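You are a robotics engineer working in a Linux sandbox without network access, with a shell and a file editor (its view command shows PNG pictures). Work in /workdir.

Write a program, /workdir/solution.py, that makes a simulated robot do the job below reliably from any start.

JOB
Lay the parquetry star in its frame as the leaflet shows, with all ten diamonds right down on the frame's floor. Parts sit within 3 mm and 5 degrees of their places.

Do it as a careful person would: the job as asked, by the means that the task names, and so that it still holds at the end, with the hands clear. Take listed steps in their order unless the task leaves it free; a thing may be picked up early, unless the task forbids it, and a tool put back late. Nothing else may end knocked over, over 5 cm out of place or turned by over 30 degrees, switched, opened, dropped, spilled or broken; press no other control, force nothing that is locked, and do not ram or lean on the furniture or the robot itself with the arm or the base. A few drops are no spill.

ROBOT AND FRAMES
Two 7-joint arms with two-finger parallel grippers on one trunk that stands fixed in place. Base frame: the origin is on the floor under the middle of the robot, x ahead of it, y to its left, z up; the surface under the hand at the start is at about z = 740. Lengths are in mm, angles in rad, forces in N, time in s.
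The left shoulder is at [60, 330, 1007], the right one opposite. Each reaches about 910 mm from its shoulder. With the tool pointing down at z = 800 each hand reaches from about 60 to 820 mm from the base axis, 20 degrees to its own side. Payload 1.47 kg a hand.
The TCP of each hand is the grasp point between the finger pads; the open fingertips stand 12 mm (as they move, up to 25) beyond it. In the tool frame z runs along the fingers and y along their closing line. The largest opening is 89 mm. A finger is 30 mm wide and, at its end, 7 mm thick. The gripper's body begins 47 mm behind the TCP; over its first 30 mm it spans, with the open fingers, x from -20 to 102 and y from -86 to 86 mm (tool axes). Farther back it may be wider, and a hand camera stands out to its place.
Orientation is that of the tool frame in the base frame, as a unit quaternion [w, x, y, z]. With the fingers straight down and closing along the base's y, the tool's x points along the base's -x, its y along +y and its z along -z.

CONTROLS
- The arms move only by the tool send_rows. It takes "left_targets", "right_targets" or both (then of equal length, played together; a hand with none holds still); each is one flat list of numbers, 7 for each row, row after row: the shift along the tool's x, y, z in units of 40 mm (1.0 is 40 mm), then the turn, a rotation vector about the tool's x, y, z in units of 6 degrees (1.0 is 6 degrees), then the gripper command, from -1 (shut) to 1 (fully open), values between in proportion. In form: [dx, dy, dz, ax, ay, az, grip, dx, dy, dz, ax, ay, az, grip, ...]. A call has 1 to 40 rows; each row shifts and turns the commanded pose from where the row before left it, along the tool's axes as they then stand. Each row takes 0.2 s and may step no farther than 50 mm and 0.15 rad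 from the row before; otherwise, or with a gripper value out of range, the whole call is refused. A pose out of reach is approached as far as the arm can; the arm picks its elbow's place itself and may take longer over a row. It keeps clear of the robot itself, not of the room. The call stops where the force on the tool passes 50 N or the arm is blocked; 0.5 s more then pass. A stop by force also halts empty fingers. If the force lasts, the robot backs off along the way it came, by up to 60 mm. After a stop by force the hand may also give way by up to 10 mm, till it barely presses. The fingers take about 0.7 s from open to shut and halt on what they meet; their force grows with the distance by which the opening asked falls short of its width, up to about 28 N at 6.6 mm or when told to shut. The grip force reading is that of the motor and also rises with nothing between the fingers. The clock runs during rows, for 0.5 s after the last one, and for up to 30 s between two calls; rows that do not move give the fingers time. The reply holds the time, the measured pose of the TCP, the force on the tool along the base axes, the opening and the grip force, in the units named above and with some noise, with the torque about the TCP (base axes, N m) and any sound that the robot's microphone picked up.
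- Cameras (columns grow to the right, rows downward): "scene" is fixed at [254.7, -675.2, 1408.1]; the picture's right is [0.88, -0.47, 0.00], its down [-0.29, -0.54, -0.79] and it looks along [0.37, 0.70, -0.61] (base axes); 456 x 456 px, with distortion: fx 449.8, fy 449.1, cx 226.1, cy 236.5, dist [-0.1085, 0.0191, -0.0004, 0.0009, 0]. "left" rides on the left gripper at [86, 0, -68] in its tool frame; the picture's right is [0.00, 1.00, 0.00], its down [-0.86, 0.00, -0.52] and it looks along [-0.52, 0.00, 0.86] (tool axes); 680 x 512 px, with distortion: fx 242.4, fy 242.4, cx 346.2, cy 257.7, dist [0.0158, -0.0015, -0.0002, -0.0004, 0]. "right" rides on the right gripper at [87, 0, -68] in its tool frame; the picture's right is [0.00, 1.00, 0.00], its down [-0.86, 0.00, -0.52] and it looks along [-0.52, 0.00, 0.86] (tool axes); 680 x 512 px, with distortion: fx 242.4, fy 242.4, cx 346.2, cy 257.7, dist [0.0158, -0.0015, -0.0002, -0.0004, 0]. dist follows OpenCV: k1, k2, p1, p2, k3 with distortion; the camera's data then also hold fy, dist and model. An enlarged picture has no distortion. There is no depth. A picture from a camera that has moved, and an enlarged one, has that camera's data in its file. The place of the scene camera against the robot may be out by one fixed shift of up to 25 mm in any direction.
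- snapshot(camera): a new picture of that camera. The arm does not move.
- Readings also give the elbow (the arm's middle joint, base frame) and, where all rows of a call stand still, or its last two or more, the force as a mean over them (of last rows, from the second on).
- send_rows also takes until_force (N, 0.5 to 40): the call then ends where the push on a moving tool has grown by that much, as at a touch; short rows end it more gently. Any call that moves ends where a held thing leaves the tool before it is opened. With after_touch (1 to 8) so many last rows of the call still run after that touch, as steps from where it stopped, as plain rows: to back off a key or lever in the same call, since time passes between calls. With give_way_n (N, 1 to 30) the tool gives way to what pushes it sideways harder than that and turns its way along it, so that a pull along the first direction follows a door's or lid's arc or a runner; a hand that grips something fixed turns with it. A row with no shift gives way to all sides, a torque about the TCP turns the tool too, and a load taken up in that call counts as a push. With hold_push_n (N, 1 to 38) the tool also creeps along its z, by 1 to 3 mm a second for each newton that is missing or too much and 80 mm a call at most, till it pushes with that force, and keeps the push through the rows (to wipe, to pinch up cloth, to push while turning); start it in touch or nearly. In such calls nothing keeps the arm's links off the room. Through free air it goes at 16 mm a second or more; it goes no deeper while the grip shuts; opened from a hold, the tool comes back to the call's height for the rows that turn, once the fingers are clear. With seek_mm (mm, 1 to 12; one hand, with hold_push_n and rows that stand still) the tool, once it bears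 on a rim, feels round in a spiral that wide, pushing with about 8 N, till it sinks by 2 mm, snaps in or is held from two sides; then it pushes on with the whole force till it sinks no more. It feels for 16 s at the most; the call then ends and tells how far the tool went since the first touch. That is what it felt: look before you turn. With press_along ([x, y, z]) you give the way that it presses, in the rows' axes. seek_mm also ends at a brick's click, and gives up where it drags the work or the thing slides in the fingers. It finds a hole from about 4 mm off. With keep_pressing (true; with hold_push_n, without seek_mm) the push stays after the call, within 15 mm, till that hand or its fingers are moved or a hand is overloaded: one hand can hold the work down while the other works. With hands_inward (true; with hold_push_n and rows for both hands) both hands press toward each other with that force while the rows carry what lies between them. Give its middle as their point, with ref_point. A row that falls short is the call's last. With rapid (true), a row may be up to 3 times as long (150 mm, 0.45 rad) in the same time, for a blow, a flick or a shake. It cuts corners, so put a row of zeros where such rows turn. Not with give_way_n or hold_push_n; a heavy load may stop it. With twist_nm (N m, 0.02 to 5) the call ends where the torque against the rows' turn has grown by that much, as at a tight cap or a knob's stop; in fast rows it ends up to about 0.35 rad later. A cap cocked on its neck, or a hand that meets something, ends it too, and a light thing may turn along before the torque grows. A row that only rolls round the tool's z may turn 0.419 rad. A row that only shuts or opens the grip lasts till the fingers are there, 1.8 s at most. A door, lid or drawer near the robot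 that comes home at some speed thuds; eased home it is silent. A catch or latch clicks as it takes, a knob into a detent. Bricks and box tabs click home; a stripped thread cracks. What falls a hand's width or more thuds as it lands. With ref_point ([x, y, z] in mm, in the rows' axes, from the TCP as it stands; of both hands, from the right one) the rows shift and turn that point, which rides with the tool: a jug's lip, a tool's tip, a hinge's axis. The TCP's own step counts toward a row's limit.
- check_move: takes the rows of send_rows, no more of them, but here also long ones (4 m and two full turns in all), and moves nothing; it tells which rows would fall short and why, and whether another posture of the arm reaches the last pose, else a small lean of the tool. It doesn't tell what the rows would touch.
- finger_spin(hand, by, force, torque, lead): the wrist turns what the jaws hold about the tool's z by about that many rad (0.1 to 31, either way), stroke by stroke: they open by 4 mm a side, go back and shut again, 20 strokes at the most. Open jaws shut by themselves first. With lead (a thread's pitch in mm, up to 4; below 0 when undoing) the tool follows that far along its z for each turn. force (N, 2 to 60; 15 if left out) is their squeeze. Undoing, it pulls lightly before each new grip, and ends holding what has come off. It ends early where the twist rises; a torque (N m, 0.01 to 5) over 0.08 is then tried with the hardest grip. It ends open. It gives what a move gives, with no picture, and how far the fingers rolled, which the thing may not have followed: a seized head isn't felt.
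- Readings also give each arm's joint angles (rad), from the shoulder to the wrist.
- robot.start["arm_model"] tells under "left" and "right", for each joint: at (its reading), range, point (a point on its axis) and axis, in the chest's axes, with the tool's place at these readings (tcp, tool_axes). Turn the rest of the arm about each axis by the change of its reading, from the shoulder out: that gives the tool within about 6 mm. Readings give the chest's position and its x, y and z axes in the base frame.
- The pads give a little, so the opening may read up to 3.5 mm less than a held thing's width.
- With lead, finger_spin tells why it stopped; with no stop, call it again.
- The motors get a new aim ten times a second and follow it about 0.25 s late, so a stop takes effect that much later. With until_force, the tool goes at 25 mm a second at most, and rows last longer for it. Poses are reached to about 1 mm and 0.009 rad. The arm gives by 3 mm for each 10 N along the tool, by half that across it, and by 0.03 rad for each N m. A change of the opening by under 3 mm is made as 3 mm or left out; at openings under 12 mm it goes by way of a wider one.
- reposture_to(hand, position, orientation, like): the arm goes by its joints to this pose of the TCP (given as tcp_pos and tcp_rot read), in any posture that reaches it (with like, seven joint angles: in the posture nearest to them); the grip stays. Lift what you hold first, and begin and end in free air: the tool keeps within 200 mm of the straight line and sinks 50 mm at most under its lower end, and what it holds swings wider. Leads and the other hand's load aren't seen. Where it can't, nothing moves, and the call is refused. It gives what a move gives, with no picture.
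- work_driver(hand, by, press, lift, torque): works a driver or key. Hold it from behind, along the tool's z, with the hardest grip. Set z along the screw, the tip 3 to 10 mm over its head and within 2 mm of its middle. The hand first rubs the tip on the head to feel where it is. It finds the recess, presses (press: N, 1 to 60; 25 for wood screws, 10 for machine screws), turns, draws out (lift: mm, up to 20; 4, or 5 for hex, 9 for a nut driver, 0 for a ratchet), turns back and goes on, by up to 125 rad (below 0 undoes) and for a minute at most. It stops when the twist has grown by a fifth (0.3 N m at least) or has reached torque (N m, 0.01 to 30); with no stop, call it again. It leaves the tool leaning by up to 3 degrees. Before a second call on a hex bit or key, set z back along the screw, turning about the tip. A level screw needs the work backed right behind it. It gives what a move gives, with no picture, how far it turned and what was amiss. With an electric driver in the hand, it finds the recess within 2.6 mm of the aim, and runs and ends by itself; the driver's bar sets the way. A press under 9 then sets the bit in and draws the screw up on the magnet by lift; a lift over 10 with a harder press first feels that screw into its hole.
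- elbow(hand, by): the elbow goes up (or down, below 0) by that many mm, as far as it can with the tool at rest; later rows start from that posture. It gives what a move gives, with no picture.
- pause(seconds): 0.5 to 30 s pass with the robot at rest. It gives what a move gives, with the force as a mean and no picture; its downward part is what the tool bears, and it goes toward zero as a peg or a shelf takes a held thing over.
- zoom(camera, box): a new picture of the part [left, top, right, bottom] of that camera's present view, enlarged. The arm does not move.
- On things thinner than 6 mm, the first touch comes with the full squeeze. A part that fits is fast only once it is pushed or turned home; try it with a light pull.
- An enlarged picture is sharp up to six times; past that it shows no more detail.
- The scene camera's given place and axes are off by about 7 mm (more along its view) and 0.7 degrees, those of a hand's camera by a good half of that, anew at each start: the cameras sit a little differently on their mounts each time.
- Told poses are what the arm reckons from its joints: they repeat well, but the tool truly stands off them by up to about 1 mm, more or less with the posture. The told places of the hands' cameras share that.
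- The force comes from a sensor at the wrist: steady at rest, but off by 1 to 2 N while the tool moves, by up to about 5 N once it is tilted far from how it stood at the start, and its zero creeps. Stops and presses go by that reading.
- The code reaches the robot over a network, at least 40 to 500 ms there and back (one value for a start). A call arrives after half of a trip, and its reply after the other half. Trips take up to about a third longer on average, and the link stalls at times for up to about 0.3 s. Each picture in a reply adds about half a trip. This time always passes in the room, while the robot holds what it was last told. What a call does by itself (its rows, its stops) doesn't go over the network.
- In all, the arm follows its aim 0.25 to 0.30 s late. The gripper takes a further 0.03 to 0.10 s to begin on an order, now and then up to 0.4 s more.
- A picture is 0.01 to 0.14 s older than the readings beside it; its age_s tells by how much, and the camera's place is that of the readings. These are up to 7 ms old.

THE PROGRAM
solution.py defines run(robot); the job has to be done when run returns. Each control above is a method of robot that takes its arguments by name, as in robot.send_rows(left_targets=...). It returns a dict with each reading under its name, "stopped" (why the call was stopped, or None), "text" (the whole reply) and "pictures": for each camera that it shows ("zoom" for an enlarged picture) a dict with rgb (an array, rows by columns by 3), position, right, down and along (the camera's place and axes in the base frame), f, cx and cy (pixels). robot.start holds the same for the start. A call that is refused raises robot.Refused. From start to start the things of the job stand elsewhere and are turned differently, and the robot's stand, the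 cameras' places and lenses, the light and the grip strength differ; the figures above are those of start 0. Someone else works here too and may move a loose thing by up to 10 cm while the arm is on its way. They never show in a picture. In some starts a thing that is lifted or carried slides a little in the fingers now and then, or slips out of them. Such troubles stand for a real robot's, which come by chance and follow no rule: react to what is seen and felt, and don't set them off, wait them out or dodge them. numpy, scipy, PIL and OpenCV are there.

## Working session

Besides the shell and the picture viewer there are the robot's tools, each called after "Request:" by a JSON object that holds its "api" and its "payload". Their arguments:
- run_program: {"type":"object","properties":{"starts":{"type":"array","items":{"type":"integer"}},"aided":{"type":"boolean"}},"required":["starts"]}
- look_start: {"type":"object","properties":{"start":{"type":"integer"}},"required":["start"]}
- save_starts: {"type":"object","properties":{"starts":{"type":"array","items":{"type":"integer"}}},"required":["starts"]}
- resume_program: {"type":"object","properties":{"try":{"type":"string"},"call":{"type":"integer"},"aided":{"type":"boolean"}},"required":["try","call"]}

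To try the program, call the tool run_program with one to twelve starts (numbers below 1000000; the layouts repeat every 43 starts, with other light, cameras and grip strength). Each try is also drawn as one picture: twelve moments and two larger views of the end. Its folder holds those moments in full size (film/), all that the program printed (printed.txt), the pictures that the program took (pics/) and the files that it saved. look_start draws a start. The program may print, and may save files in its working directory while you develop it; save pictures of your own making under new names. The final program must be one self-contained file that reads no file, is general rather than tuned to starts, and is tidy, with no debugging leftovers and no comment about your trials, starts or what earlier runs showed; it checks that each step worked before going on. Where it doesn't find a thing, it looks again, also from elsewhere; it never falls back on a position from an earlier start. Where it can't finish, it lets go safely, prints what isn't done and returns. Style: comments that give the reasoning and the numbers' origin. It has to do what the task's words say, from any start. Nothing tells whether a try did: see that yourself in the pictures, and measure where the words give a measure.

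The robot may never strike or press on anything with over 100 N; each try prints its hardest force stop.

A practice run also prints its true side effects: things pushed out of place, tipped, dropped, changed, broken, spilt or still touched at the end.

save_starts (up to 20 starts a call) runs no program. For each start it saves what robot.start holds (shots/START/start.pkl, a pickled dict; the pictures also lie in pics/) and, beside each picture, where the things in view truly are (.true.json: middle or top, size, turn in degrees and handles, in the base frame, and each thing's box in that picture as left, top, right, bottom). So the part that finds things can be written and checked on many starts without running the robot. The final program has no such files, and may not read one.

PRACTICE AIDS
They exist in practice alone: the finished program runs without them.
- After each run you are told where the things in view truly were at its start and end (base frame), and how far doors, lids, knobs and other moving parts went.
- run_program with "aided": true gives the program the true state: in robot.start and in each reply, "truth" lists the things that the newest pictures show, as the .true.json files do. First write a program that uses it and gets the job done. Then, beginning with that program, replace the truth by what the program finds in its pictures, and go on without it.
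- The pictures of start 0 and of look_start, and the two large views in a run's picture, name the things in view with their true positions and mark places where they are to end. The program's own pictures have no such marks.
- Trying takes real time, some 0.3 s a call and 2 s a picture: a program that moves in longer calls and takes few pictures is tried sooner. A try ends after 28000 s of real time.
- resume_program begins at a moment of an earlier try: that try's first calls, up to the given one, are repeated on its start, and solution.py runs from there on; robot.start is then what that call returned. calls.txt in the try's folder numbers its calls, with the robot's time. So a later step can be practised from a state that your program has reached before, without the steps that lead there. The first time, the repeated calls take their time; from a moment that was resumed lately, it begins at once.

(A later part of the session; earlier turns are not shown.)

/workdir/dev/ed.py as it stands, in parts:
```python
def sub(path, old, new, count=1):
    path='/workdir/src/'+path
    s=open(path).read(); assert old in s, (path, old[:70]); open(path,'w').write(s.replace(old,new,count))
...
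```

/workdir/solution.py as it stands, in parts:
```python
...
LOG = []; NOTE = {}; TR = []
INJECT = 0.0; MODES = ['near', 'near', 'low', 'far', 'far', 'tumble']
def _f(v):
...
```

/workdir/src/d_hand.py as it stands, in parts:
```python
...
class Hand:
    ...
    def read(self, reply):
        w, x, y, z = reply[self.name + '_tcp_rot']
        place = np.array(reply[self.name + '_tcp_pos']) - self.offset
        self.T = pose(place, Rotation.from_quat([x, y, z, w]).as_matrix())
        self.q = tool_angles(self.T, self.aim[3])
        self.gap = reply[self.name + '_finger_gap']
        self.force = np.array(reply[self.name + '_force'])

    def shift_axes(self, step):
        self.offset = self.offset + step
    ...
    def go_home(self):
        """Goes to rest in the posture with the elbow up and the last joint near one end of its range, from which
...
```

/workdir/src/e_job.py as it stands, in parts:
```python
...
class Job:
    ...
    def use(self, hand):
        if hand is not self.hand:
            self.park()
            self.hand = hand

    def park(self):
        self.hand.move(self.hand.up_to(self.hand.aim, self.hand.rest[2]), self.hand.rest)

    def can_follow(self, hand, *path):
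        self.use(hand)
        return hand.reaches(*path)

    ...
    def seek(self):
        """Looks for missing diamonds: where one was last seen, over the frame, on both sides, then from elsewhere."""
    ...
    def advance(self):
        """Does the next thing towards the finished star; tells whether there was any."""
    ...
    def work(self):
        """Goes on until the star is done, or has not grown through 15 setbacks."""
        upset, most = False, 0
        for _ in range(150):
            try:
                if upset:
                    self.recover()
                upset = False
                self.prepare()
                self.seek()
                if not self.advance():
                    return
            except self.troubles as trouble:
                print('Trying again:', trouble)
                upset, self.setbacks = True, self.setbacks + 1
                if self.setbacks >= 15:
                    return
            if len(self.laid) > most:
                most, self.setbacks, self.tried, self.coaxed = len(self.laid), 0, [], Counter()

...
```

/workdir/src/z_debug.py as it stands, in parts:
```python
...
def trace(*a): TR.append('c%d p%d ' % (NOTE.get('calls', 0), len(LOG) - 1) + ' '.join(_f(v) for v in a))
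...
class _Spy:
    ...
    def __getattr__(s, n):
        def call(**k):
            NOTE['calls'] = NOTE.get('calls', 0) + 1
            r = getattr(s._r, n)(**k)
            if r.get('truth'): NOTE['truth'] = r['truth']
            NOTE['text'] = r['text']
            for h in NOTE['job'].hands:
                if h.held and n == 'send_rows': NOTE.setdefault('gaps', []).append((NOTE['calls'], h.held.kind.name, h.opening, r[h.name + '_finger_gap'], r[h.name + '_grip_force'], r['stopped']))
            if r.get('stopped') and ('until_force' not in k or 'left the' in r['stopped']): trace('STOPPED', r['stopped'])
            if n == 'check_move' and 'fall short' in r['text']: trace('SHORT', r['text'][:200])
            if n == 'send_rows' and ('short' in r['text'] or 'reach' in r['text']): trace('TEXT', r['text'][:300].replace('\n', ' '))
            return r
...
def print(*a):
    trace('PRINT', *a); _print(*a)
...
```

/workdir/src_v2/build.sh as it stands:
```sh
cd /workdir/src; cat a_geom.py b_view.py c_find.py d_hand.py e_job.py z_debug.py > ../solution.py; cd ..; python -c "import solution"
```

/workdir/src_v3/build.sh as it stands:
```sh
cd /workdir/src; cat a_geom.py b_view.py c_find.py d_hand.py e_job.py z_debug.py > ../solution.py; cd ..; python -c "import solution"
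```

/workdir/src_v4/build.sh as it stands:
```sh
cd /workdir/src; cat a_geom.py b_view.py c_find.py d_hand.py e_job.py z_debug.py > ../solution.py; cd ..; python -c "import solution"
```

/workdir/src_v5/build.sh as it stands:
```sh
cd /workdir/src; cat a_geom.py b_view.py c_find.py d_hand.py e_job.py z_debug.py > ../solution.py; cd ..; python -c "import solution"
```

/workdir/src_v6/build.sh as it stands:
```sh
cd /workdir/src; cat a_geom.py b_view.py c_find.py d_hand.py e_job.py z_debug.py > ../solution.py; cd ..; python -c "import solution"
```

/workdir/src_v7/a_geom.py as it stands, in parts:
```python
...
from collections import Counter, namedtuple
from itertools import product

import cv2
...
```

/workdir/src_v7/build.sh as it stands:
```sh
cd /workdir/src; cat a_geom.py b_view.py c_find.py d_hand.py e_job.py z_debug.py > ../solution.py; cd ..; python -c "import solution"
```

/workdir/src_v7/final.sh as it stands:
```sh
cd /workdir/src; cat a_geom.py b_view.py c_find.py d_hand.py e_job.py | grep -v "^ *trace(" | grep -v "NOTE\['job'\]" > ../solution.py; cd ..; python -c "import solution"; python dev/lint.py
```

```bash
cd /workdir && grep -h -A3 "MIND shift" runs/047_*/trace.txt | grep -v "way\|^--" | cut -c1-110; sh src/build.sh && sed -i 's/^INJECT = 0.0/INJECT = 0.45/' solution.py && grep -n "^MIND\|^INJECT" solution.py
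```

```text
c232 p33 MIND shift 4
c234 p34 frame [-6.4 1.2 -0.2] -0.66 1.00 20
c234 p34 inspect 0 [0.7 -0.3] -0.29 1.00 1.00
c299 p41 MIND shift 6
c301 p42 frame [-1.6 6.6 -0.1] -0.67 0.95 18
c301 p42 inspect 0 [-0.1 -1.0] -0.62 1.00 1.00
c242 p34 MIND shift 4
c244 p35 frame [2.2 6.4 0.1] 0.18 0.99 20
c244 p35 inspect 0 [0.6 0.0] -0.07 1.00 1.00
c316 p45 MIND shift 6
c318 p46 frame [-6.8 1.8 -0.2] -0.02 1.00 17
c318 p46 inspect 0 [0.2 -0.9] 0.33 0.99 1.00
c244 p40 MIND shift 4
c246 p41 frame [-5.1 -3.9 -0.1] -0.29 0.99 20
c246 p41 inspect 0 [0.6 -0.7] 0.19 1.00 1.00
c303 p47 MIND shift 6
c305 p48 frame [5.1 4.6 -0.2] -0.17 0.94 17
c305 p48 inspect 0 [0.2 -0.7] 0.39 1.00 1.00
1669:INJECT = 0.45; MODES = ['near', 'near', 'low', 'far', 'far', 'tumble']
1729:MIND = False
```

Request:
{"api": "run_program", "payload": {"starts": [7486,9728,2466,5679,2456]}}

```text
start 7486: the program ran to its end; ended at 725 s after 356 calls; force stops 0; side effects: none; picture: runs/048_start7486/film.png
truly, at the start (base frame, mm): broad diamond middle [461.0, 122.0, 750.0], turned -82.0 degrees; broad diamond middle [664.0, 328.0, 750.0], turned 175.0 degrees; broad diamond middle [662.0, 217.0, 750.0], turned -87.0 degrees; broad diamond middle [778.0, 176.0, 750.0], turned -106.0 degrees; broad diamond middle [763.0, 308.0, 750.0], turned -99.0 degrees; slim diamond middle [536.0, -190.0, 750.0], turned -107.0 degrees; slim diamond middle [643.0, -323.0, 750.0], turned -80.0 degrees; slim diamond middle [663.0, -167.0, 750.0], turned -88.0 degrees; slim diamond middle [770.0, -180.0, 750.0], turned -99.0 degrees; slim diamond middle [738.0, -253.0, 750.0], turned -82.0 degrees; drawer front middle [585.0, -415.0, 808.0], turned 0.0 degrees; brass finial middle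 [538.0, 540.0, 895.0], turned -180.0 degrees; ten-sided frame middle [635.0, 0.0, 752.0], turned -90.0 degrees; divider middle [645.0, -415.0, 800.0], turned 0.0 degrees; divider middle [695.0, -415.0, 800.0], turned 0.0 degrees; spindle middle [584.0, 540.0, 816.0], turned -180.0 degrees
truly, at the end (base frame, mm): broad diamond middle [676.0, 0.0, 761.0], turned -90.0 degrees; broad diamond middle [648.0, -38.0, 761.0], turned -162.0 degrees; broad diamond middle [649.0, 39.0, 761.0], turned -18.0 degrees; broad diamond middle [603.0, -23.0, 761.0], turned -54.0 degrees; broad diamond middle [604.0, 24.0, 761.0], turned -126.0 degrees; slim diamond middle [688.0, 39.0, 761.0], turned -144.0 degrees; slim diamond middle [689.0, -38.0, 761.0], turned -36.0 degrees; slim diamond middle [570.0, 0.0, 761.0], turned -1.0 degrees; slim diamond middle [615.0, -62.0, 761.0], turned -108.0 degrees; slim diamond middle [615.0, 62.0, 761.0], turned -72.0 degrees; brass finial middle [538.0, 540.0, 895.0], turned -180.0 degrees; drawer front middle [585.0, -415.0, 808.0], turned 0.0 degrees; spindle middle [584.0, 540.0, 816.0], turned -180.0 degrees; divider middle [645.0, -415.0, 800.0], turned 0.0 degrees; top rail middle [650.0, 540.0, 868.0], turned 180.0 degrees; spindle middle [628.0, 540.0, 816.0], turned 180.0 degrees
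Trying again: the fingers met something on their way down
Trying again: the diamond slipped out of the fingers
Trying again: the diamond slipped out of the fingers
Trying again: the diamond slipped out of the fingers
Trying again: the diamond slipped out of the fingers
The star is laid.

start 9728: the program ran to its end; ended at 963 s after 460 calls; force stops 0; side effects: none; picture: runs/048_start9728/film.png
truly, at the start (base frame, mm): broad diamond middle [568.0, 281.0, 750.0], turned -89.0 degrees; broad diamond middle [467.0, 289.0, 750.0], turned -89.0 degrees; broad diamond middle [671.0, 338.0, 750.0], turned -99.0 degrees; broad diamond middle [772.0, 275.0, 750.0], turned -96.0 degrees; broad diamond middle [688.0, 451.0, 750.0], turned -70.0 degrees; slim diamond middle [504.0, -87.0, 750.0], turned -57.0 degrees; slim diamond middle [651.0, -218.0, 750.0], turned -105.0 degrees; slim diamond middle [661.0, -96.0, 750.0], turned -106.0 degrees; slim diamond middle [770.0, -80.0, 750.0], turned -99.0 degrees; slim diamond middle [767.0, -196.0, 750.0], turned -82.0 degrees; lower drawer side middle [620.0, -530.0, 755.0], turned -90.0 degrees; drawer front middle [585.0, -315.0, 808.0], turned 0.0 degrees; divider middle [645.0, -315.0, 800.0], turned 0.0 degrees; ten-sided frame middle [635.0, 100.0, 752.0], turned -90.0 degrees; divider middle [695.0, -315.0, 800.0], turned 0.0 degrees
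truly, at the end (base frame, mm): broad diamond middle [676.0, 100.0, 761.0], turned -90.0 degrees; broad diamond middle [603.0, 77.0, 761.0], turned 125.0 degrees; broad diamond middle [603.0, 124.0, 761.0], turned -127.0 degrees; broad diamond middle [648.0, 62.0, 761.0], turned 17.0 degrees; broad diamond middle [648.0, 138.0, 761.0], turned -19.0 degrees; slim diamond middle [689.0, 138.0, 761.0], turned -144.0 degrees; slim diamond middle [689.0, 62.0, 761.0], turned -36.0 degrees; slim diamond middle [615.0, 163.0, 761.0], turned -72.0 degrees; slim diamond middle [614.0, 38.0, 761.0], turned -109.0 degrees; slim diamond middle [570.0, 101.0, 761.0], turned 179.0 degrees; drawer front middle [585.0, -315.0, 808.0], turned 0.0 degrees; brass finial middle [538.0, 640.0, 895.0], turned -180.0 degrees; divider middle [645.0, -315.0, 800.0], turned 0.0 degrees; divider middle [695.0, -315.0, 800.0], turned 0.0 degrees; lower drawer side middle [620.0, -530.0, 755.0], turned -90.0 degrees; slotted block middle [670.0, -315.0, 755.0], turned 0.0 degrees
Trying again: the diamond slipped out of the fingers
Trying again: the diamond slipped out of the fingers
Trying again: the diamond slipped out of the fingers
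Trying again: the diamond slipped out of the fingers
Trying again: the diamond slipped out of the fingers
Trying again: the diamond slipped out of the fingers
The star is laid.

start 2466: the program ran to its end; ended at 951 s after 426 calls; force stops 0; side effects: none; picture: runs/048_start2466/film.png
truly, at the start (base frame, mm): broad diamond middle [577.0, 221.0, 750.0], turned -89.0 degrees; broad diamond middle [508.0, 312.0, 750.0], turned -85.0 degrees; broad diamond middle [622.0, 309.0, 750.0], turned -72.0 degrees; broad diamond middle [779.0, 223.0, 750.0], turned -98.0 degrees; broad diamond middle [771.0, 322.0, 750.0], turned -77.0 degrees; slim diamond middle [488.0, -95.0, 750.0], turned -113.0 degrees; slim diamond middle [475.0, -215.0, 750.0], turned -171.0 degrees; slim diamond middle [656.0, -176.0, 750.0], turned -91.0 degrees; slim diamond middle [743.0, -106.0, 750.0], turned -93.0 degrees; slim diamond middle [669.0, -282.0, 750.0], turned -92.0 degrees; ten-sided frame middle [635.0, 50.0, 752.0], turned -90.0 degrees; brass finial middle [538.0, 590.0, 895.0], turned -180.0 degrees
truly, at the end (base frame, mm): broad diamond middle [676.0, 50.0, 761.0], turned -90.0 degrees; broad diamond middle [603.0, 74.0, 761.0], turned -126.0 degrees; broad diamond middle [648.0, 88.0, 761.0], turned -18.0 degrees; broad diamond middle [603.0, 26.0, 761.0], turned -54.0 degrees; broad diamond middle [647.0, 12.0, 761.0], turned 18.0 degrees; slim diamond middle [688.0, 89.0, 761.0], turned -144.0 degrees; slim diamond middle [615.0, 112.0, 761.0], turned 108.0 degrees; slim diamond middle [570.0, 49.0, 761.0], turned 0.0 degrees; slim diamond middle [615.0, -12.0, 761.0], turned -108.0 degrees; slim diamond middle [689.0, 11.0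, 761.0], turned -36.0 degrees; drawer front middle [585.0, -365.0, 808.0], turned 0.0 degrees; brass finial middle [538.0, 590.0, 895.0], turned -180.0 degrees; divider middle [645.0, -365.0, 800.0], turned 0.0 degrees; spindle middle [584.0, 590.0, 816.0], turned -180.0 degrees; divider middle [695.0, -365.0, 800.0], turned 0.0 degrees; slotted block middle [670.0, -365.0, 755.0], turned 0.0 degrees
Trying again: the fingers did not close on the sides of the diamond
Trying again: the diamond slipped out of the fingers
Trying again: the diamond slipped out of the fingers
Trying again: the diamond slipped out of the fingers
Trying again: the diamond slipped out of the fingers
Trying again: the diamond slipped out of the fingers
Trying again: the diamond slipped out of the fingers
Trying again: the right arm did not get where it was sent (out of reach)
The star is laid.

start 5679: the program ran to its end; ended at 621 s after 340 calls; force stops 0; side effects: none; picture: runs/048_start5679/film.png
truly, at the start (base frame, mm): broad diamond middle [529.0, 231.0, 750.0], turned -75.0 degrees; broad diamond middle [589.0, 370.0, 750.0], turned -84.0 degrees; broad diamond middle [662.0, 280.0, 750.0], turned -68.0 degrees; broad diamond middle [773.0, 217.0, 750.0], turned -97.0 degrees; broad diamond middle [703.0, 381.0, 750.0], turned -63.0 degrees; slim diamond middle [594.0, -123.0, 750.0], turned -95.0 degrees; slim diamond middle [618.0, -267.0, 750.0], turned -76.0 degrees; slim diamond middle [657.0, -181.0, 750.0], turned -87.0 degrees; slim diamond middle [738.0, -112.0, 750.0], turned -104.0 degrees; slim diamond middle [742.0, -236.0, 750.0], turned -98.0 degrees; drawer front middle [585.0, -365.0, 808.0], turned 0.0 degrees; ten-sided frame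 middle [635.0, 50.0, 752.0], turned -90.0 degrees; divider middle [645.0, -365.0, 800.0], turned 0.0 degrees; brass finial middle [538.0, 590.0, 895.0], turned -180.0 degrees; divider middle [695.0, -365.0, 800.0], turned 0.0 degrees; slotted block middle [670.0, -365.0, 755.0], turned 0.0 degrees
truly, at the end (base frame, mm): broad diamond middle [603.0, 74.0, 761.0], turned -126.0 degrees; broad diamond middle [676.0, 50.0, 761.0], turned -90.0 degrees; broad diamond middle [603.0, 26.0, 761.0], turned -54.0 degrees; broad diamond middle [648.0, 11.0, 761.0], turned 18.0 degrees; broad diamond middle [648.0, 88.0, 761.0], turned -18.0 degrees; slim diamond middle [689.0, 88.0, 761.0], turned -144.0 degrees; slim diamond middle [688.0, 11.0, 761.0], turned -36.0 degrees; slim diamond middle [615.0, 112.0, 761.0], turned -73.0 degrees; slim diamond middle [615.0, -12.0, 761.0], turned -108.0 degrees; slim diamond middle [571.0, 50.0, 761.0], turned 180.0 degrees; drawer front middle [585.0, -365.0, 808.0], turned 0.0 degrees; brass finial middle [538.0, 590.0, 895.0], turned -180.0 degrees; divider middle [645.0, -365.0, 800.0], turned 0.0 degrees; spindle middle [584.0, 590.0, 816.0], turned -180.0 degrees; divider middle [695.0, -365.0, 800.0], turned 0.0 degrees; top rail middle [650.0, 590.0, 868.0], turned 180.0 degrees
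Trying again: the diamond slipped out of the fingers
Trying again: the diamond slipped out of the fingers
Trying again: the diamond slipped out of the fingers
The star is laid.

start 2456: the program ran to its end; ended at 855 s after 481 calls; force stops 0; side effects: none; picture: runs/048_start2456/film.png
truly, at the start (base frame, mm): broad diamond middle [510.0, 183.0, 750.0], turned -89.0 degrees; broad diamond middle [492.0, 294.0, 750.0], turned -99.0 degrees; broad diamond middle [620.0, 223.0, 750.0], turned -90.0 degrees; broad diamond middle [720.0, 180.0, 750.0], turned -99.0 degrees; broad diamond middle [720.0, 268.0, 750.0], turned -89.0 degrees; slim diamond middle [469.0, -157.0, 750.0], turned -92.0 degrees; slim diamond middle [437.0, -321.0, 750.0], turned -43.0 degrees; slim diamond middle [654.0, -232.0, 750.0], turned -89.0 degrees; slim diamond middle [691.0, -149.0, 750.0], turned -87.0 degrees; slim diamond middle [677.0, -287.0, 750.0], turned 100.0 degrees; lower drawer side middle [570.0, -630.0, 755.0], turned -90.0 degrees; drawer front middle [535.0, -415.0, 808.0], turned 0.0 degrees; brass finial middle [488.0, 540.0, 895.0], turned -180.0 degrees; divider middle [595.0, -415.0, 800.0], turned 0.0 degrees; divider middle [645.0, -415.0, 800.0], turned 0.0 degrees; drawer back middle [695.0, -415.0, 808.0], turned 0.0 degrees
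truly, at the end (base frame, mm): broad diamond middle [626.0, 0.0, 761.0], turned -89.0 degrees; broad diamond middle [553.0, 24.0, 761.0], turned -126.0 degrees; broad diamond middle [598.0, 38.0, 761.0], turned -18.0 degrees; broad diamond middle [553.0, -23.0, 761.0], turned -55.0 degrees; broad diamond middle [598.0, -38.0, 761.0], turned 18.0 degrees; slim diamond middle [565.0, 62.0, 761.0], turned -72.0 degrees; slim diamond middle [564.0, -62.0, 761.0], turned 72.0 degrees; slim diamond middle [639.0, 38.0, 761.0], turned 36.0 degrees; slim diamond middle [520.0, 1.0, 761.0], turned 180.0 degrees; slim diamond middle [639.0, -38.0, 761.0], turned -35.0 degrees; brass finial middle [488.0, 540.0, 895.0], turned -180.0 degrees; drawer front middle [535.0, -415.0, 808.0], turned 0.0 degrees; spindle middle [534.0, 540.0, 816.0], turned -180.0 degrees; divider middle [595.0, -415.0, 800.0], turned 0.0 degrees; top rail middle [600.0, 540.0, 868.0], turned 180.0 degrees; spindle middle [578.0, 540.0, 816.0], turned 180.0 degrees
Trying again: the diamond slipped out of the fingers
Trying again: the diamond slipped out of the fingers
Trying again: the diamond slipped out of the fingers
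Trying again: the fingers did not close on the sides of the diamond
Trying again: the diamond slipped out of the fingers
Trying again: the right arm did not get where it was sent (out of reach)
Trying again: the right arm did not get where it was sent (out of reach)
Trying again: the right arm did not get where it was sent (out of reach)
Trying again: the diamond slipped out of the fingers
The star is laid.
```

```bash
cd /workdir && for s in 2466 2456; do echo == $s; grep -v confirm runs/048_start$s/trace.txt | grep -B9 -A4 "did not get" | cut -c1-210; done
```

```text
== 2466
c344 p50 fetch 8 right 24.66 [598.9 -21.1 805.2 -186.0 0.1 -0.7] 89.31
c344 p50 way 1 23.48 163.16
c350 p51 gripped 20.00 [-0.0 -0.1 0.4 -0.1 -0.0 0.2] 9.00
c352 p52 faces 3.59 3.51 3.72 3.60
c353 p52 way 1 4.44 216.91
c356 p52 set_down [-0.0 0.1 -0.5 -0.2 0.3 0.4]
c358 p52 TEXT time_s: 803.4 left_tcp_pos: [337.9, 349.0, 1009.5] left_tcp_rot: [0.003, -0.26, 0.966, 0.001] left_force: [0.0, -0.1, 0.1] left_moment: [0.03, -0.02, 0.01] left_finger_gap: 88.8 left_grip_force: 0
c359 p52 OFF [-1.7 -6.4 -35.6 0.1 -0.1 -0.3]
c360 p52 TEXT time_s: 806.4 left_tcp_pos: [337.9, 348.9, 1009.5] left_tcp_rot: [0.003, -0.26, 0.966, 0.001] left_force: [0.1, -0.2, 0.0] left_moment: [0.05, -0.01, 0.01] left_finger_gap: 88.8 left_grip_force: 0
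c360 p52 PRINT Trying again: the right arm did not get where it was sent (out of reach)
c361 p52 way top
c363 p53 loose ((slim [667.0 -284.0 749.0] 0) (slim [426.0 55.0 751.0] 0))
c364 p53 lay 8 right 8.73 [425.8 54.9 779.1 -48.4 -0.1 0.1] [613.8 -13.6 789.5 -36.4 -0.0 -0.0]
c364 p53 way 1 137.38 87.59
== 2456
c237 p36 way top
c239 p37 loose ((slim [675.0 -288.0 750.0] 0) (slim [437.0 -323.0 749.0] 0) (slim [689.0 -150.0 750.0] 0) (slim [523.0 -206.0 750.0] 0) (slim [376.0 -63.0 750.0] 0))
c240 p37 lay 5 right 9.02 [689.2 -149.9 778.6 -14.6 -0.0 -0.1] [637.4 37.7 789.5 -72.6 0.0 0.0]
c240 p37 way 1 62.47 30.60
c245 p38 gripped 28.80 [0.6 1.1 -0.3 0.1 -0.1 -0.1] 6.50
c246 p38 way 1 36.39 34.19
c247 p38 TEXT time_s: 448.9 left_tcp_pos: [340.1, 350.0, 1010.2] left_tcp_rot: [-0.002, -0.256, 0.967, 0.001] left_force: [-0.3, -0.1, 0.2] left_moment: [-0.02, -0.06, 0.01] left_finger_gap: 45.1 left_grip_forc
c248 p38 OFF [8.9 -30.3 -0.4 9.7 -0.1 -0.2]
c249 p38 TEXT time_s: 451.0 left_tcp_pos: [340.0, 350.2, 1010.2] left_tcp_rot: [-0.002, -0.257, 0.966, 0.001] left_force: [0.0, 0.0, 0.1] left_moment: [-0.03, -0.03, 0.0] left_finger_gap: 45.1 left_grip_force: 
c249 p38 PRINT Trying again: the right arm did not get where it was sent (out of reach)
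c250 p38 way 1 56.71 93.14
c253 p38 set_down [-0.2 0.3 -0.1 0.1 -0.3 0.1]
c255 p38 way 1 89.69 25.30
c257 p39 frame [0.6 -0.4 -0.9] 0.10 1.00 20
--
c267 p40 inspect 3 [0.7 -1.3] -0.10 0.98 1.00
c267 p40 inspect 4 [0.1 -0.5] -0.07 0.99 1.00
c268 p40 lay 5 right 9.04 [376.0 -63.0 778.2 -18.3 -0.1 0.2] [637.4 37.7 789.5 -72.6 0.0 0.0]
c268 p40 way 1 100.82 26.92
c274 p41 gripped 28.80 [-0.2 1.1 0.4 0.0 -0.2 0.4] 6.50
c275 p41 way 1 36.30 60.75
c276 p41 TEXT time_s: 495.8 left_tcp_pos: [340.1, 350.3, 1010.2] left_tcp_rot: [-0.002, -0.257, 0.966, 0.001] left_force: [-0.2, 0.1, 0.1] left_moment: [-0.04, -0.05, 0.02] left_finger_gap: 45.1 left_grip_force
c277 p41 OFF [-19.4 -7.4 -0.5 3.9 -0.3 -0.1]
c278 p41 TEXT time_s: 497.9 left_tcp_pos: [340.1, 350.2, 1010.2] left_tcp_rot: [-0.002, -0.257, 0.966, 0.001] left_force: [-0.2, 0.1, 0.1] left_moment: [-0.04, -0.06, 0.02] left_finger_gap: 45.1 left_grip_force
c278 p41 PRINT Trying again: the right arm did not get where it was sent (out of reach)
c279 p41 way 1 70.72 102.44
c282 p41 set_down [-0.3 1.2 -0.0 0.0 0.1 0.2]
c284 p41 way 1 87.77 50.54
c286 p42 frame [0.6 -0.3 -0.9] 0.10 1.00 20
--
c286 p42 inspect 3 [0.6 -1.5] -0.04 0.97 1.00
c286 p42 inspect 4 [-0.2 -0.4] -0.21 0.97 1.00
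c287 p42 lay 5 right 8.05 [338.6 -34.0 778.5 -78.0 0.0 0.0] [637.4 37.7 789.5 -72.6 0.0 0.0]
c287 p42 way 1 99.78 54.20
c293 p43 gripped 28.80 [0.3 0.2 0.2 -0.3 -0.0 -0.3] 6.50
c294 p43 way 1 36.30 105.07
c295 p43 TEXT time_s: 528.7 left_tcp_pos: [340.0, 350.4, 1010.2] left_tcp_rot: [-0.002, -0.257, 0.966, 0.001] left_force: [-0.1, -0.2, 0.1] left_moment: [0.01, -0.04, 0.02] left_finger_gap: 45.1 left_grip_force
c296 p43 OFF [-19.2 -6.0 -0.4 -0.5 0.1 -0.3]
c297 p43 TEXT time_s: 530.8 left_tcp_pos: [340.0, 350.2, 1010.2] left_tcp_rot: [-0.002, -0.257, 0.966, 0.001] left_force: [-0.1, -0.3, 0.0] left_moment: [0.03, -0.04, 0.02] left_finger_gap: 45.1 left_grip_force
c297 p43 PRINT Trying again: the right arm did not get where it was sent (out of reach)
c298 p43 way 1 71.27 106.72
c301 p43 set_down [-0.1 0.6 0.2 0.2 -0.1 0.2]
c303 p43 way 1 84.99 75.67
c306 p44 frame [0.3 -0.2 -0.8] 0.08 1.00 20
```

```bash
cd /workdir && grep -v "confirm\|inspect\| frame " runs/048_start2456/trace.txt | awk '{n=substr($1,2)+0; if (n>=205 && n<=360) print}' | cut -c1-170; cat > solution.py <<'EOF'
def run(robot):
    print(robot.start['text'])
    print([[round(x, 2) for x in j['range']] for j in robot.start['arm_model']['right']['joints']] if 'arm_model' in robot.start and 'joints' in robot.start['arm_model']['right'] else robot.start.get('arm_model', {}).get('right'))
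EOF
```

```text
c205 p30 way 1 241.19 27.97
c207 p31 loose ((slim [653.0 -233.0 750.0] 0) (slim [675.0 -288.0 750.0] 0) (slim [437.0 -323.0 749.0] 0) (slim [689.0 -150.0 750.0] 0) (slim [523.0 -206.0 750.0] 0))
c208 p31 lay 5 right 9.01 [652.6 -233.0 778.5 -16.4 -0.1 0.1] [637.4 37.7 789.5 -72.6 0.0 0.0]
c208 p31 way 1 115.53 25.73
c213 p32 gripped 28.80 [-0.1 0.8 -0.2 0.3 0.0 0.0] 6.50
c214 p32 way 1 36.91 30.06
c216 p32 INJECT 5 near [-1.4 1.2] 2.75 32.00
c219 p32 PRINT Trying again: the diamond slipped out of the fingers
c219 p32 way 1 36.85 75.67
c221 p33 way 1 75.98 81.42
c223 p34 loose ((slim [675.0 -288.0 750.0] 0) (slim [437.0 -323.0 749.0] 0) (slim [689.0 -150.0 750.0] 0) (slim [523.0 -206.0 750.0] 0) (slim [651.0 49.0 776.0] 90))
c224 p34 fetch 5 right 24.96 [651.2 48.8 805.7 -60.7 0.1 0.5] 89.51
c224 p34 way 1 8.17 93.38
c229 p35 gripped 19.90 [-0.5 0.3 -0.2 -0.2 -0.0 0.1] 9.00
c231 p36 faces 3.80 3.64 3.54 2.99
c232 p36 way 1 41.50 100.11
c235 p36 set_down [0.1 0.3 -0.3 -0.2 -0.0 -0.1]
c237 p36 way top
c239 p37 loose ((slim [675.0 -288.0 750.0] 0) (slim [437.0 -323.0 749.0] 0) (slim [689.0 -150.0 750.0] 0) (slim [523.0 -206.0 750.0] 0) (slim [376.0 -63.0 750.0] 0))
c240 p37 lay 5 right 9.02 [689.2 -149.9 778.6 -14.6 -0.0 -0.1] [637.4 37.7 789.5 -72.6 0.0 0.0]
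c240 p37 way 1 62.47 30.60
c245 p38 gripped 28.80 [0.6 1.1 -0.3 0.1 -0.1 -0.1] 6.50
c246 p38 way 1 36.39 34.19
c247 p38 TEXT time_s: 448.9 left_tcp_pos: [340.1, 350.0, 1010.2] left_tcp_rot: [-0.002, -0.256, 0.967, 0.001] left_force: [-0.3, -0.1, 0.2] left_moment: [-0.02, -0.06, 0.
c248 p38 OFF [8.9 -30.3 -0.4 9.7 -0.1 -0.2]
c249 p38 TEXT time_s: 451.0 left_tcp_pos: [340.0, 350.2, 1010.2] left_tcp_rot: [-0.002, -0.257, 0.966, 0.001] left_force: [0.0, 0.0, 0.1] left_moment: [-0.03, -0.03, 0.0]
c249 p38 PRINT Trying again: the right arm did not get where it was sent (out of reach)
c250 p38 way 1 56.71 93.14
c253 p38 set_down [-0.2 0.3 -0.1 0.1 -0.3 0.1]
c255 p38 way 1 89.69 25.30
c257 p39 coax 4 [594.4 -39.4 761.0] 0.00 [1.7 0.6 0.2]
c258 p39 way 1 91.04 26.14
c261 p39 press 4 True [1.7 0.6] -0.60
c264 p39 press 4 True [0.0 0.0] -0.60
c265 p39 way 1 89.69 25.30
c268 p40 lay 5 right 9.04 [376.0 -63.0 778.2 -18.3 -0.1 0.2] [637.4 37.7 789.5 -72.6 0.0 0.0]
c268 p40 way 1 100.82 26.92
c274 p41 gripped 28.80 [-0.2 1.1 0.4 0.0 -0.2 0.4] 6.50
c275 p41 way 1 36.30 60.75
c276 p41 TEXT time_s: 495.8 left_tcp_pos: [340.1, 350.3, 1010.2] left_tcp_rot: [-0.002, -0.257, 0.966, 0.001] left_force: [-0.2, 0.1, 0.1] left_moment: [-0.04, -0.05, 0.0
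c277 p41 OFF [-19.4 -7.4 -0.5 3.9 -0.3 -0.1]
c278 p41 TEXT time_s: 497.9 left_tcp_pos: [340.1, 350.2, 1010.2] left_tcp_rot: [-0.002, -0.257, 0.966, 0.001] left_force: [-0.2, 0.1, 0.1] left_moment: [-0.04, -0.06, 0.0
c278 p41 PRINT Trying again: the right arm did not get where it was sent (out of reach)
c279 p41 way 1 70.72 102.44
c282 p41 set_down [-0.3 1.2 -0.0 0.0 0.1 0.2]
c284 p41 way 1 87.77 50.54
c287 p42 lay 5 right 8.05 [338.6 -34.0 778.5 -78.0 0.0 0.0] [637.4 37.7 789.5 -72.6 0.0 0.0]
c287 p42 way 1 99.78 54.20
c293 p43 gripped 28.80 [0.3 0.2 0.2 -0.3 -0.0 -0.3] 6.50
c294 p43 way 1 36.30 105.07
c295 p43 TEXT time_s: 528.7 left_tcp_pos: [340.0, 350.4, 1010.2] left_tcp_rot: [-0.002, -0.257, 0.966, 0.001] left_force: [-0.1, -0.2, 0.1] left_moment: [0.01, -0.04, 0.0
c296 p43 OFF [-19.2 -6.0 -0.4 -0.5 0.1 -0.3]
c297 p43 TEXT time_s: 530.8 left_tcp_pos: [340.0, 350.2, 1010.2] left_tcp_rot: [-0.002, -0.257, 0.966, 0.001] left_force: [-0.1, -0.3, 0.0] left_moment: [0.03, -0.04, 0.0
c297 p43 PRINT Trying again: the right arm did not get where it was sent (out of reach)
c298 p43 way 1 71.27 106.72
c301 p43 set_down [-0.1 0.6 0.2 0.2 -0.1 0.2]
c303 p43 way 1 84.99 75.67
c307 p44 SHORT right hand would fall short: row 4, 5 (row 4: joint 1 at its end (1 is at the shoulder); short by 19.0 mm and 0.0 rad; another posture of the arm reaches t
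c308 p44 SHORT right hand would fall short: row 3, 4 (row 3: joint 1 at its end (1 is at the shoulder); short by 17.0 mm and 0.052 rad; another posture of the arm reaches
c309 p44 SHORT right hand would fall short: row 5, 6 (row 5: joint 1 at its end (1 is at the shoulder); short by 17.0 mm and 0.052 rad; another posture of the arm reaches
c310 p44 SHORT right hand would fall short: row 5, 6 (row 5: joint 1 at its end (1 is at the shoulder); short by 17.0 mm and 0.052 rad; another posture of the arm reaches
c311 p44 SHORT right hand would fall short: row 7, 8 (row 7: joint 1 at its end (1 is at the shoulder); short by 17.0 mm and 0.122 rad; another posture of the arm reaches
c312 p44 SHORT right hand would fall short: row 6, 7 (row 6: joint 1 at its end (1 is at the shoulder); short by 17.0 mm and 0.122 rad; another posture of the arm reaches
c315 p44 lay 5 left 11.54 [338.8 -34.8 778.5 102.0 0.0 0.0] [637.4 37.7 789.5 107.4 0.0 0.0]
c315 p44 way 3 190.50 25.91
c317 p44 OFF [-2.4 0.5 -0.4 -0.2 -0.0 -0.2]
c322 p45 gripped 28.80 [-0.2 -0.1 0.2 0.0 -0.0 -0.2] 6.50
c323 p45 way 1 73.54 134.27
c325 p46 held [-0.2 0.5 -0.1 0.0 -0.1 0.9] 0.99 4 0.97
c325 p46 held [-0.2 0.6 -0.1 0.0 -0.1 0.9] 0.99 4 0.97
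c332 p46 settled [0.2 -0.3 -0.7 0.1 -0.1 -0.1] [-0.2 -0.1 -0.2]
c333 p46 down 5 False [-0.4 -0.3 7.0 0.1 -0.2 -0.2] 7.05 [-0.2 -0.2 -0.2]
c336 p46 way 1 70.29 135.75
c339 p46 press 5 True [0.0 0.0] -0.10
c340 p46 way 1 70.77 75.67
c343 p47 lay 6 left 9.90 [522.9 -206.2 778.7 18.5 -0.0 0.2] [564.4 62.2 789.5 35.4 0.0 0.0]
c343 p47 way 1 9.52 67.73
c349 p48 gripped 28.80 [-0.3 0.3 0.2 0.3 -0.1 0.0] 6.50
c350 p48 way 1 22.81 63.38
c352 p49 held [-0.3 0.4 0.1 -0.1 -0.0 0.4] 1.00 4 0.99
c355 p49 settled [0.1 0.3 -0.6 -0.1 -0.4 0.1] [-0.3 -0.4 -0.2]
c356 p49 down 6 False [0.3 0.1 6.6 -0.1 -0.4 0.1] 6.88 [-0.2 -0.4 -0.1]
c359 p49 way 1 146.23 45.38
```

Request:
{"api": "resume_program", "payload": {"try": "048_start2456", "call": 247}}

```text
start 2456: the program ran to its end; ended at 449 s after 0 calls; force stops 0; side effects: star slim is still touched; picture: runs/049_start2456/film.png
truly, at the start (base frame, mm): broad diamond middle [510.0, 183.0, 750.0], turned -89.0 degrees; broad diamond middle [492.0, 294.0, 750.0], turned -99.0 degrees; broad diamond middle [620.0, 223.0, 750.0], turned -90.0 degrees; broad diamond middle [720.0, 180.0, 750.0], turned -99.0 degrees; broad diamond middle [720.0, 268.0, 750.0], turned -89.0 degrees; slim diamond middle [469.0, -157.0, 750.0], turned -92.0 degrees; slim diamond middle [437.0, -321.0, 750.0], turned -43.0 degrees; slim diamond middle [654.0, -232.0, 750.0], turned -89.0 degrees; slim diamond middle [691.0, -149.0, 750.0], turned -87.0 degrees; slim diamond middle [677.0, -287.0, 750.0], turned 100.0 degrees; lower drawer side middle [570.0, -630.0, 755.0], turned -90.0 degrees; drawer front middle [535.0, -415.0, 808.0], turned 0.0 degrees; brass finial middle [488.0, 540.0, 895.0], turned -180.0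 degrees; divider middle [595.0, -415.0, 800.0], turned 0.0 degrees; divider middle [645.0, -415.0, 800.0], turned 0.0 degrees; drawer back middle [695.0, -415.0, 808.0], turned 0.0 degrees
truly, at the end (base frame, mm): broad diamond middle [626.0, 0.0, 761.0], turned -91.0 degrees; broad diamond middle [553.0, 25.0, 761.0], turned -127.0 degrees; broad diamond middle [599.0, 38.0, 761.0], turned -20.0 degrees; broad diamond middle [551.0, -23.0, 761.0], turned -54.0 degrees; broad diamond middle [596.0, -39.0, 761.0], turned 18.0 degrees; slim diamond middle [524.0, -206.0, 750.0], turned -90.0 degrees; slim diamond middle [437.0, -321.0, 750.0], turned -43.0 degrees; slim diamond middle [377.0, -62.0, 750.0], turned 89.0 degrees; slim diamond middle [647.0, 8.0, 793.0], turned -135.0 degrees; slim diamond middle [677.0, -287.0, 750.0], turned 100.0 degrees; ten-sided frame middle [585.0, 0.0, 752.0], turned -90.0 degrees; brass finial middle [488.0, 540.0, 895.0], turned -180.0 degrees; parquetry leaflet middle [881.0, 158.0, 873.0], turned -89.0 degrees; spindle middle [534.0, 540.0, 816.0], turned -180.0 degrees; top rail middle [600.0, 540.0, 868.0], turned 180.0 degrees; spindle middle [578.0, 540.0, 816.0], turned 180.0 degrees
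time_s: 448.9
left_tcp_pos: [340.0, 349.8, 1010.1]
left_tcp_rot: [-0.002, -0.256, 0.967, 0.001]
left_force: [-0.3, -0.1, 0.2]
left_moment: [-0.02, -0.06, 0.01]
left_finger_gap: 45.1
left_grip_force: 0.0
left_joint angles: [0.941, -0.976, -0.691, 2.466, -0.555, 1.536, -2.093]
left_elbow: [-43.2, 527.0, 1204.8]
right_tcp_pos: [646.9, 7.7, 821.4]
right_tcp_rot: [0.001, 0.522, 0.853, 0.002]
right_force: [-0.1, 0.6, -0.6]
right_moment: [-0.09, -0.04, 0.01]
right_finger_gap: 28.8
right_grip_force: 24.6
right_joint angles: [3.061, -1.454, -1.571, 1.072, -1.47, 1.623, -1.047]
right_elbow: [354.2, -301.0, 1041.0]
right hand out of reach, approached as far as the arm can: row 7 (row 7: joint 1 at its end (1 is at the shoulder); short by 8.0 mm and 0.035 rad)
right joints allow a turn about the tool's z of: [4.014, -1.92]
chest position: [0.1, 0.1, 1007.0]
chest axes: [[1.0, -0.0001, 0.0], [0.0001, 1.0, 0.0], [0.0, 0.0, 1.0]]
{'at': [-0.50231, 0.13247, -0.20612, 1.58528, 0.02601, 1.42681, 2.42985], 'range': [[-3.05433, 3.05433], [-2.02458, 2.05949], [-3.05433, 3.05433], [-0.05236, 3.15905], [-3.05433, 3.05433], [-1.65806, 3.10669], [-3.05433, 3.05433]], 'point': [[60.0, -330.0, 0.0], [60.0, -330.0, 0.0], [93.9, -348.6, 290.4], [133.4, -382.6, 283.7], [400.1, -609.3, 311.1], [400.1, -609.3, 311.1], [457.7, -658.9, 214.1]], 'axis': [[0.0, 0.0, 1.0], [0.4815, 0.8765, 0.0], [0.1157, -0.0636, 0.9913], [0.649, 0.7603, -0.027], [0.7502, -0.6455, -0.1436], [0.6521, 0.7581, -0.0012], [-0.0009, -0.0009, -1.0]], 'slides': [False, False, False, False, False, False, False], 'tcp': [457.5, -659.1, 64.3], 'tool_axes': [[-1.0, -0.0014, 0.0009], [-0.0014, 1.0, -0.0009], [-0.0009, -0.0009, -1.0]]}
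```

```bash
cd /workdir && grep -l "did not get" runs/*/printed.txt | wc -l; ls runs | wc -l; grep -c "did not get" $(grep -l "did not get" runs/*/printed.txt) | tail -12; grep -h "SHORT" runs/0[2-4]*/trace.txt | grep -o "row [0-9]*: [a-z0-9 ]*" | sed 's/row [0-9]*: //' | sort | uniq -c; cat > solution.py <<'EOF'
def run(robot):
    print([l for l in robot.start['text'].split('\n') if 'right' in l and ('joint' in l or 'pos' in l or 'elbow' in l or 'reach' in l)])
EOF
```

```text
6
180
runs/013_start0/printed.txt:2
runs/013_start8/printed.txt:1
runs/018_start2/printed.txt:1
runs/035_start989230/printed.txt:2
runs/048_start2456/printed.txt:3
runs/048_start2466/printed.txt:1
      7 joint 1 at its end 
     18 the arm would meet the other arm
```

Request:
{"api": "resume_program", "payload": {"try": "048_start2456", "call": 238}}

```text
start 2456: the program ran to its end; ended at 432 s after 0 calls; force stops 0; side effects: none; picture: runs/050_start2456/film.png
truly, at the start (base frame, mm): broad diamond middle [510.0, 183.0, 750.0], turned -89.0 degrees; broad diamond middle [492.0, 294.0, 750.0], turned -99.0 degrees; broad diamond middle [620.0, 223.0, 750.0], turned -90.0 degrees; broad diamond middle [720.0, 180.0, 750.0], turned -99.0 degrees; broad diamond middle [720.0, 268.0, 750.0], turned -89.0 degrees; slim diamond middle [469.0, -157.0, 750.0], turned -92.0 degrees; slim diamond middle [437.0, -321.0, 750.0], turned -43.0 degrees; slim diamond middle [654.0, -232.0, 750.0], turned -89.0 degrees; slim diamond middle [691.0, -149.0, 750.0], turned -87.0 degrees; slim diamond middle [677.0, -287.0, 750.0], turned 100.0 degrees; lower drawer side middle [570.0, -630.0, 755.0], turned -90.0 degrees; drawer front middle [535.0, -415.0, 808.0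], turned 0.0 degrees; brass finial middle [488.0, 540.0, 895.0], turned -180.0 degrees; divider middle [595.0, -415.0, 800.0], turned 0.0 degrees; divider middle [645.0, -415.0, 800.0], turned 0.0 degrees; drawer back middle [695.0, -415.0, 808.0], turned 0.0 degrees
truly, at the end (base frame, mm): broad diamond middle [626.0, 0.0, 761.0], turned -91.0 degrees; broad diamond middle [553.0, 25.0, 761.0], turned -127.0 degrees; broad diamond middle [599.0, 38.0, 761.0], turned -20.0 degrees; broad diamond middle [551.0, -23.0, 761.0], turned -54.0 degrees; broad diamond middle [596.0, -39.0, 761.0], turned 18.0 degrees; slim diamond middle [524.0, -206.0, 750.0], turned -90.0 degrees; slim diamond middle [437.0, -321.0, 750.0], turned -43.0 degrees; slim diamond middle [377.0, -62.0, 750.0], turned 89.0 degrees; slim diamond middle [691.0, -149.0, 750.0], turned -87.0 degrees; slim diamond middle [677.0, -287.0, 750.0], turned 100.0 degrees; brass finial middle [488.0, 540.0, 895.0], turned -180.0 degrees; ten-sided frame middle [585.0, 0.0, 752.0], turned -90.0 degrees; spindle middle [534.0, 540.0, 816.0], turned -180.0 degrees; top rail middle [600.0, 540.0, 868.0], turned 180.0 degrees; spindle middle [578.0, 540.0, 816.0], turned 180.0 degrees; spindle middle [622.0, 540.0, 816.0], turned 180.0 degrees
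['right_tcp_pos: [359.4, -54.9, 960.3]', 'right_joint angles: [2.014, -0.52, -1.121, 2.248, -0.501, 1.187, -1.197]', 'right_elbow: [157.2, -423.0, 1273.0]', "right joints allow a turn about the tool's z of: [4.538, -2.269]"]
```

Request:
{"api": "resume_program", "payload": {"try": "048_start2466", "call": 358}}

```text
start 2466: the program ran to its end; ended at 804 s after 0 calls; force stops 0; side effects: none; picture: runs/051_start2466/film.png
truly, at the start (base frame, mm): broad diamond middle [577.0, 221.0, 750.0], turned -89.0 degrees; broad diamond middle [508.0, 312.0, 750.0], turned -85.0 degrees; broad diamond middle [622.0, 309.0, 750.0], turned -72.0 degrees; broad diamond middle [779.0, 223.0, 750.0], turned -98.0 degrees; broad diamond middle [771.0, 322.0, 750.0], turned -77.0 degrees; slim diamond middle [488.0, -95.0, 750.0], turned -113.0 degrees; slim diamond middle [475.0, -215.0, 750.0], turned -171.0 degrees; slim diamond middle [656.0, -176.0, 750.0], turned -91.0 degrees; slim diamond middle [743.0, -106.0, 750.0], turned -93.0 degrees; slim diamond middle [669.0, -282.0, 750.0], turned -92.0 degrees; ten-sided frame middle [635.0, 50.0, 752.0], turned -90.0 degrees; brass finial middle [538.0, 590.0, 895.0], turned -180.0 degrees
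truly, at the end (base frame, mm): broad diamond middle [676.0, 49.0, 761.0], turned -90.0 degrees; broad diamond middle [603.0, 74.0, 761.0], turned -126.0 degrees; broad diamond middle [649.0, 88.0, 761.0], turned -18.0 degrees; broad diamond middle [603.0, 25.0, 761.0], turned -54.0 degrees; broad diamond middle [649.0, 11.0, 761.0], turned 18.0 degrees; slim diamond middle [688.0, 88.0, 761.0], turned -144.0 degrees; slim diamond middle [615.0, 112.0, 761.0], turned 108.0 degrees; slim diamond middle [570.0, 49.0, 761.0], turned 0.0 degrees; slim diamond middle [427.0, 56.0, 750.0], turned -120.0 degrees; slim diamond middle [669.0, -282.0, 750.0], turned -92.0 degrees; ten-sided frame middle [635.0, 50.0, 752.0], turned -90.0 degrees; brass finial middle [538.0, 590.0, 895.0], turned -180.0 degrees; spindle middle [584.0, 590.0, 816.0], turned -180.0 degrees; top rail middle [650.0, 590.0, 868.0], turned 180.0 degrees; spindle middle [628.0, 590.0, 816.0], turned 180.0 degrees
['right_tcp_pos: [431.0, 77.0, 785.6]', 'right_joint angles: [1.009, 1.382, -0.169, 0.421, -0.164, 2.056, 1.101]', 'right_elbow: [225.9, -83.2, 1011.1]', 'right hand out of reach, approached as far as the arm can: row 2 (row 2: the arm is stretched; short by 9.0 mm and 0.0 rad)', "right joints allow a turn about the tool's z of: [2.094, -4.189]"]
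```

```bash
cd /workdir && PYTHONPATH=dev python - <<'EOF'
from ed import sub
sub('d_hand.py','''        self.force = np.array(reply[self.name + '_force'])
''','''        self.force = np.array(reply[self.name + '_force'])
        self.joints = reply[self.name + '_joint angles']
''')
sub('e_job.py','''    def can_follow(self, hand, *path):
''','''    def unwind(self):
        """An arm picks its elbow's place itself, and over many moves its first joint can wind up to its stop at 3 rad.
        Well over half way there, the arm goes back to its home posture; if that is refused, it works on as it is."""
        for hand in self.hands:
            if abs(hand.joints[0]) > 1.8:
                trace('unwind', hand.name, hand.joints)
                self.use(hand)
                self.park()
                with suppress(hand.robot.Refused):
                    hand.go_home()

    def can_follow(self, hand, *path):
''')
sub('e_job.py','''                self.seek()
                if not self.advance():
''','''                self.seek()
                self.unwind()
                if not self.advance():
''')
sub('a_geom.py','''from itertools import product
''','''from contextlib import suppress
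from itertools import product
''')
sub('z_debug.py',"            NOTE['text'] = r['text']\n","""            NOTE['text'] = r['text']
            if 'left_joint angles' in r: NOTE.setdefault('joints', []).append((NOTE['calls'], r['left_joint angles'], r['right_joint angles']))
""")
EOF
sh src/final.sh; cat >> solution.py <<'EOF'


def run(robot):
    job = Job(robot)
    job.hand = job.hands[1]
    job.hand.opening = job.hand.gap - 8 * (job.hand.gap < 80)
    print([h.joints for h in job.hands])
    job.unwind()
    print([h.joints for h in job.hands], job.hand.q)
EOF
```

```text
1654 lines
```

Request:
{"api": "resume_program", "payload": {"try": "048_start2456", "call": 238}}

```text
start 2456: the program ran to its end; ended at 437 s after 2 calls; force stops 0; side effects: none; picture: runs/052_start2456/film.png
truly, at the start (base frame, mm): broad diamond middle [510.0, 183.0, 750.0], turned -89.0 degrees; broad diamond middle [492.0, 294.0, 750.0], turned -99.0 degrees; broad diamond middle [620.0, 223.0, 750.0], turned -90.0 degrees; broad diamond middle [720.0, 180.0, 750.0], turned -99.0 degrees; broad diamond middle [720.0, 268.0, 750.0], turned -89.0 degrees; slim diamond middle [469.0, -157.0, 750.0], turned -92.0 degrees; slim diamond middle [437.0, -321.0, 750.0], turned -43.0 degrees; slim diamond middle [654.0, -232.0, 750.0], turned -89.0 degrees; slim diamond middle [691.0, -149.0, 750.0], turned -87.0 degrees; slim diamond middle [677.0, -287.0, 750.0], turned 100.0 degrees; lower drawer side middle [570.0, -630.0, 755.0], turned -90.0 degrees; drawer front middle [535.0, -415.0, 808.0], turned 0.0 degrees; brass finial middle [488.0, 540.0, 895.0], turned -180.0 degrees; divider middle [595.0, -415.0, 800.0], turned 0.0 degrees; divider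 middle [645.0, -415.0, 800.0], turned 0.0 degrees; drawer back middle [695.0, -415.0, 808.0], turned 0.0 degrees
truly, at the end (base frame, mm): broad diamond middle [626.0, 0.0, 761.0], turned -91.0 degrees; broad diamond middle [553.0, 25.0, 761.0], turned -127.0 degrees; broad diamond middle [599.0, 38.0, 761.0], turned -20.0 degrees; broad diamond middle [551.0, -23.0, 761.0], turned -54.0 degrees; broad diamond middle [596.0, -39.0, 761.0], turned 18.0 degrees; slim diamond middle [524.0, -206.0, 750.0], turned -90.0 degrees; slim diamond middle [437.0, -321.0, 750.0], turned -43.0 degrees; slim diamond middle [377.0, -62.0, 750.0], turned 89.0 degrees; slim diamond middle [691.0, -149.0, 750.0], turned -87.0 degrees; brass finial middle [488.0, 540.0, 895.0], turned -180.0 degrees; drawer front middle [535.0, -415.0, 808.0], turned 0.0 degrees; spindle middle [534.0, 540.0, 816.0], turned -180.0 degrees; divider middle [595.0, -415.0, 800.0], turned 0.0 degrees; top rail middle [600.0, 540.0, 868.0], turned 180.0 degrees; spindle middle [578.0, 540.0, 816.0], turned 180.0 degrees; divider middle [645.0, -415.0, 800.0], turned 0.0 degrees
[[0.941, -0.976, -0.691, 2.466, -0.555, 1.536, -2.093], [2.014, -0.52, -1.121, 2.248, -0.501, 1.187, -1.197]]
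[[0.941, -0.976, -0.691, 2.466, -0.555, 1.536, -2.093], [0.25, -0.716, -0.244, 2.51, -0.168, 1.337, -2.515]] [ 3.39900000e+02 -3.49900000e+02  1.00910000e+03 -3.00177127e+01
 -5.93441363e-02  2.21338219e-01]
```

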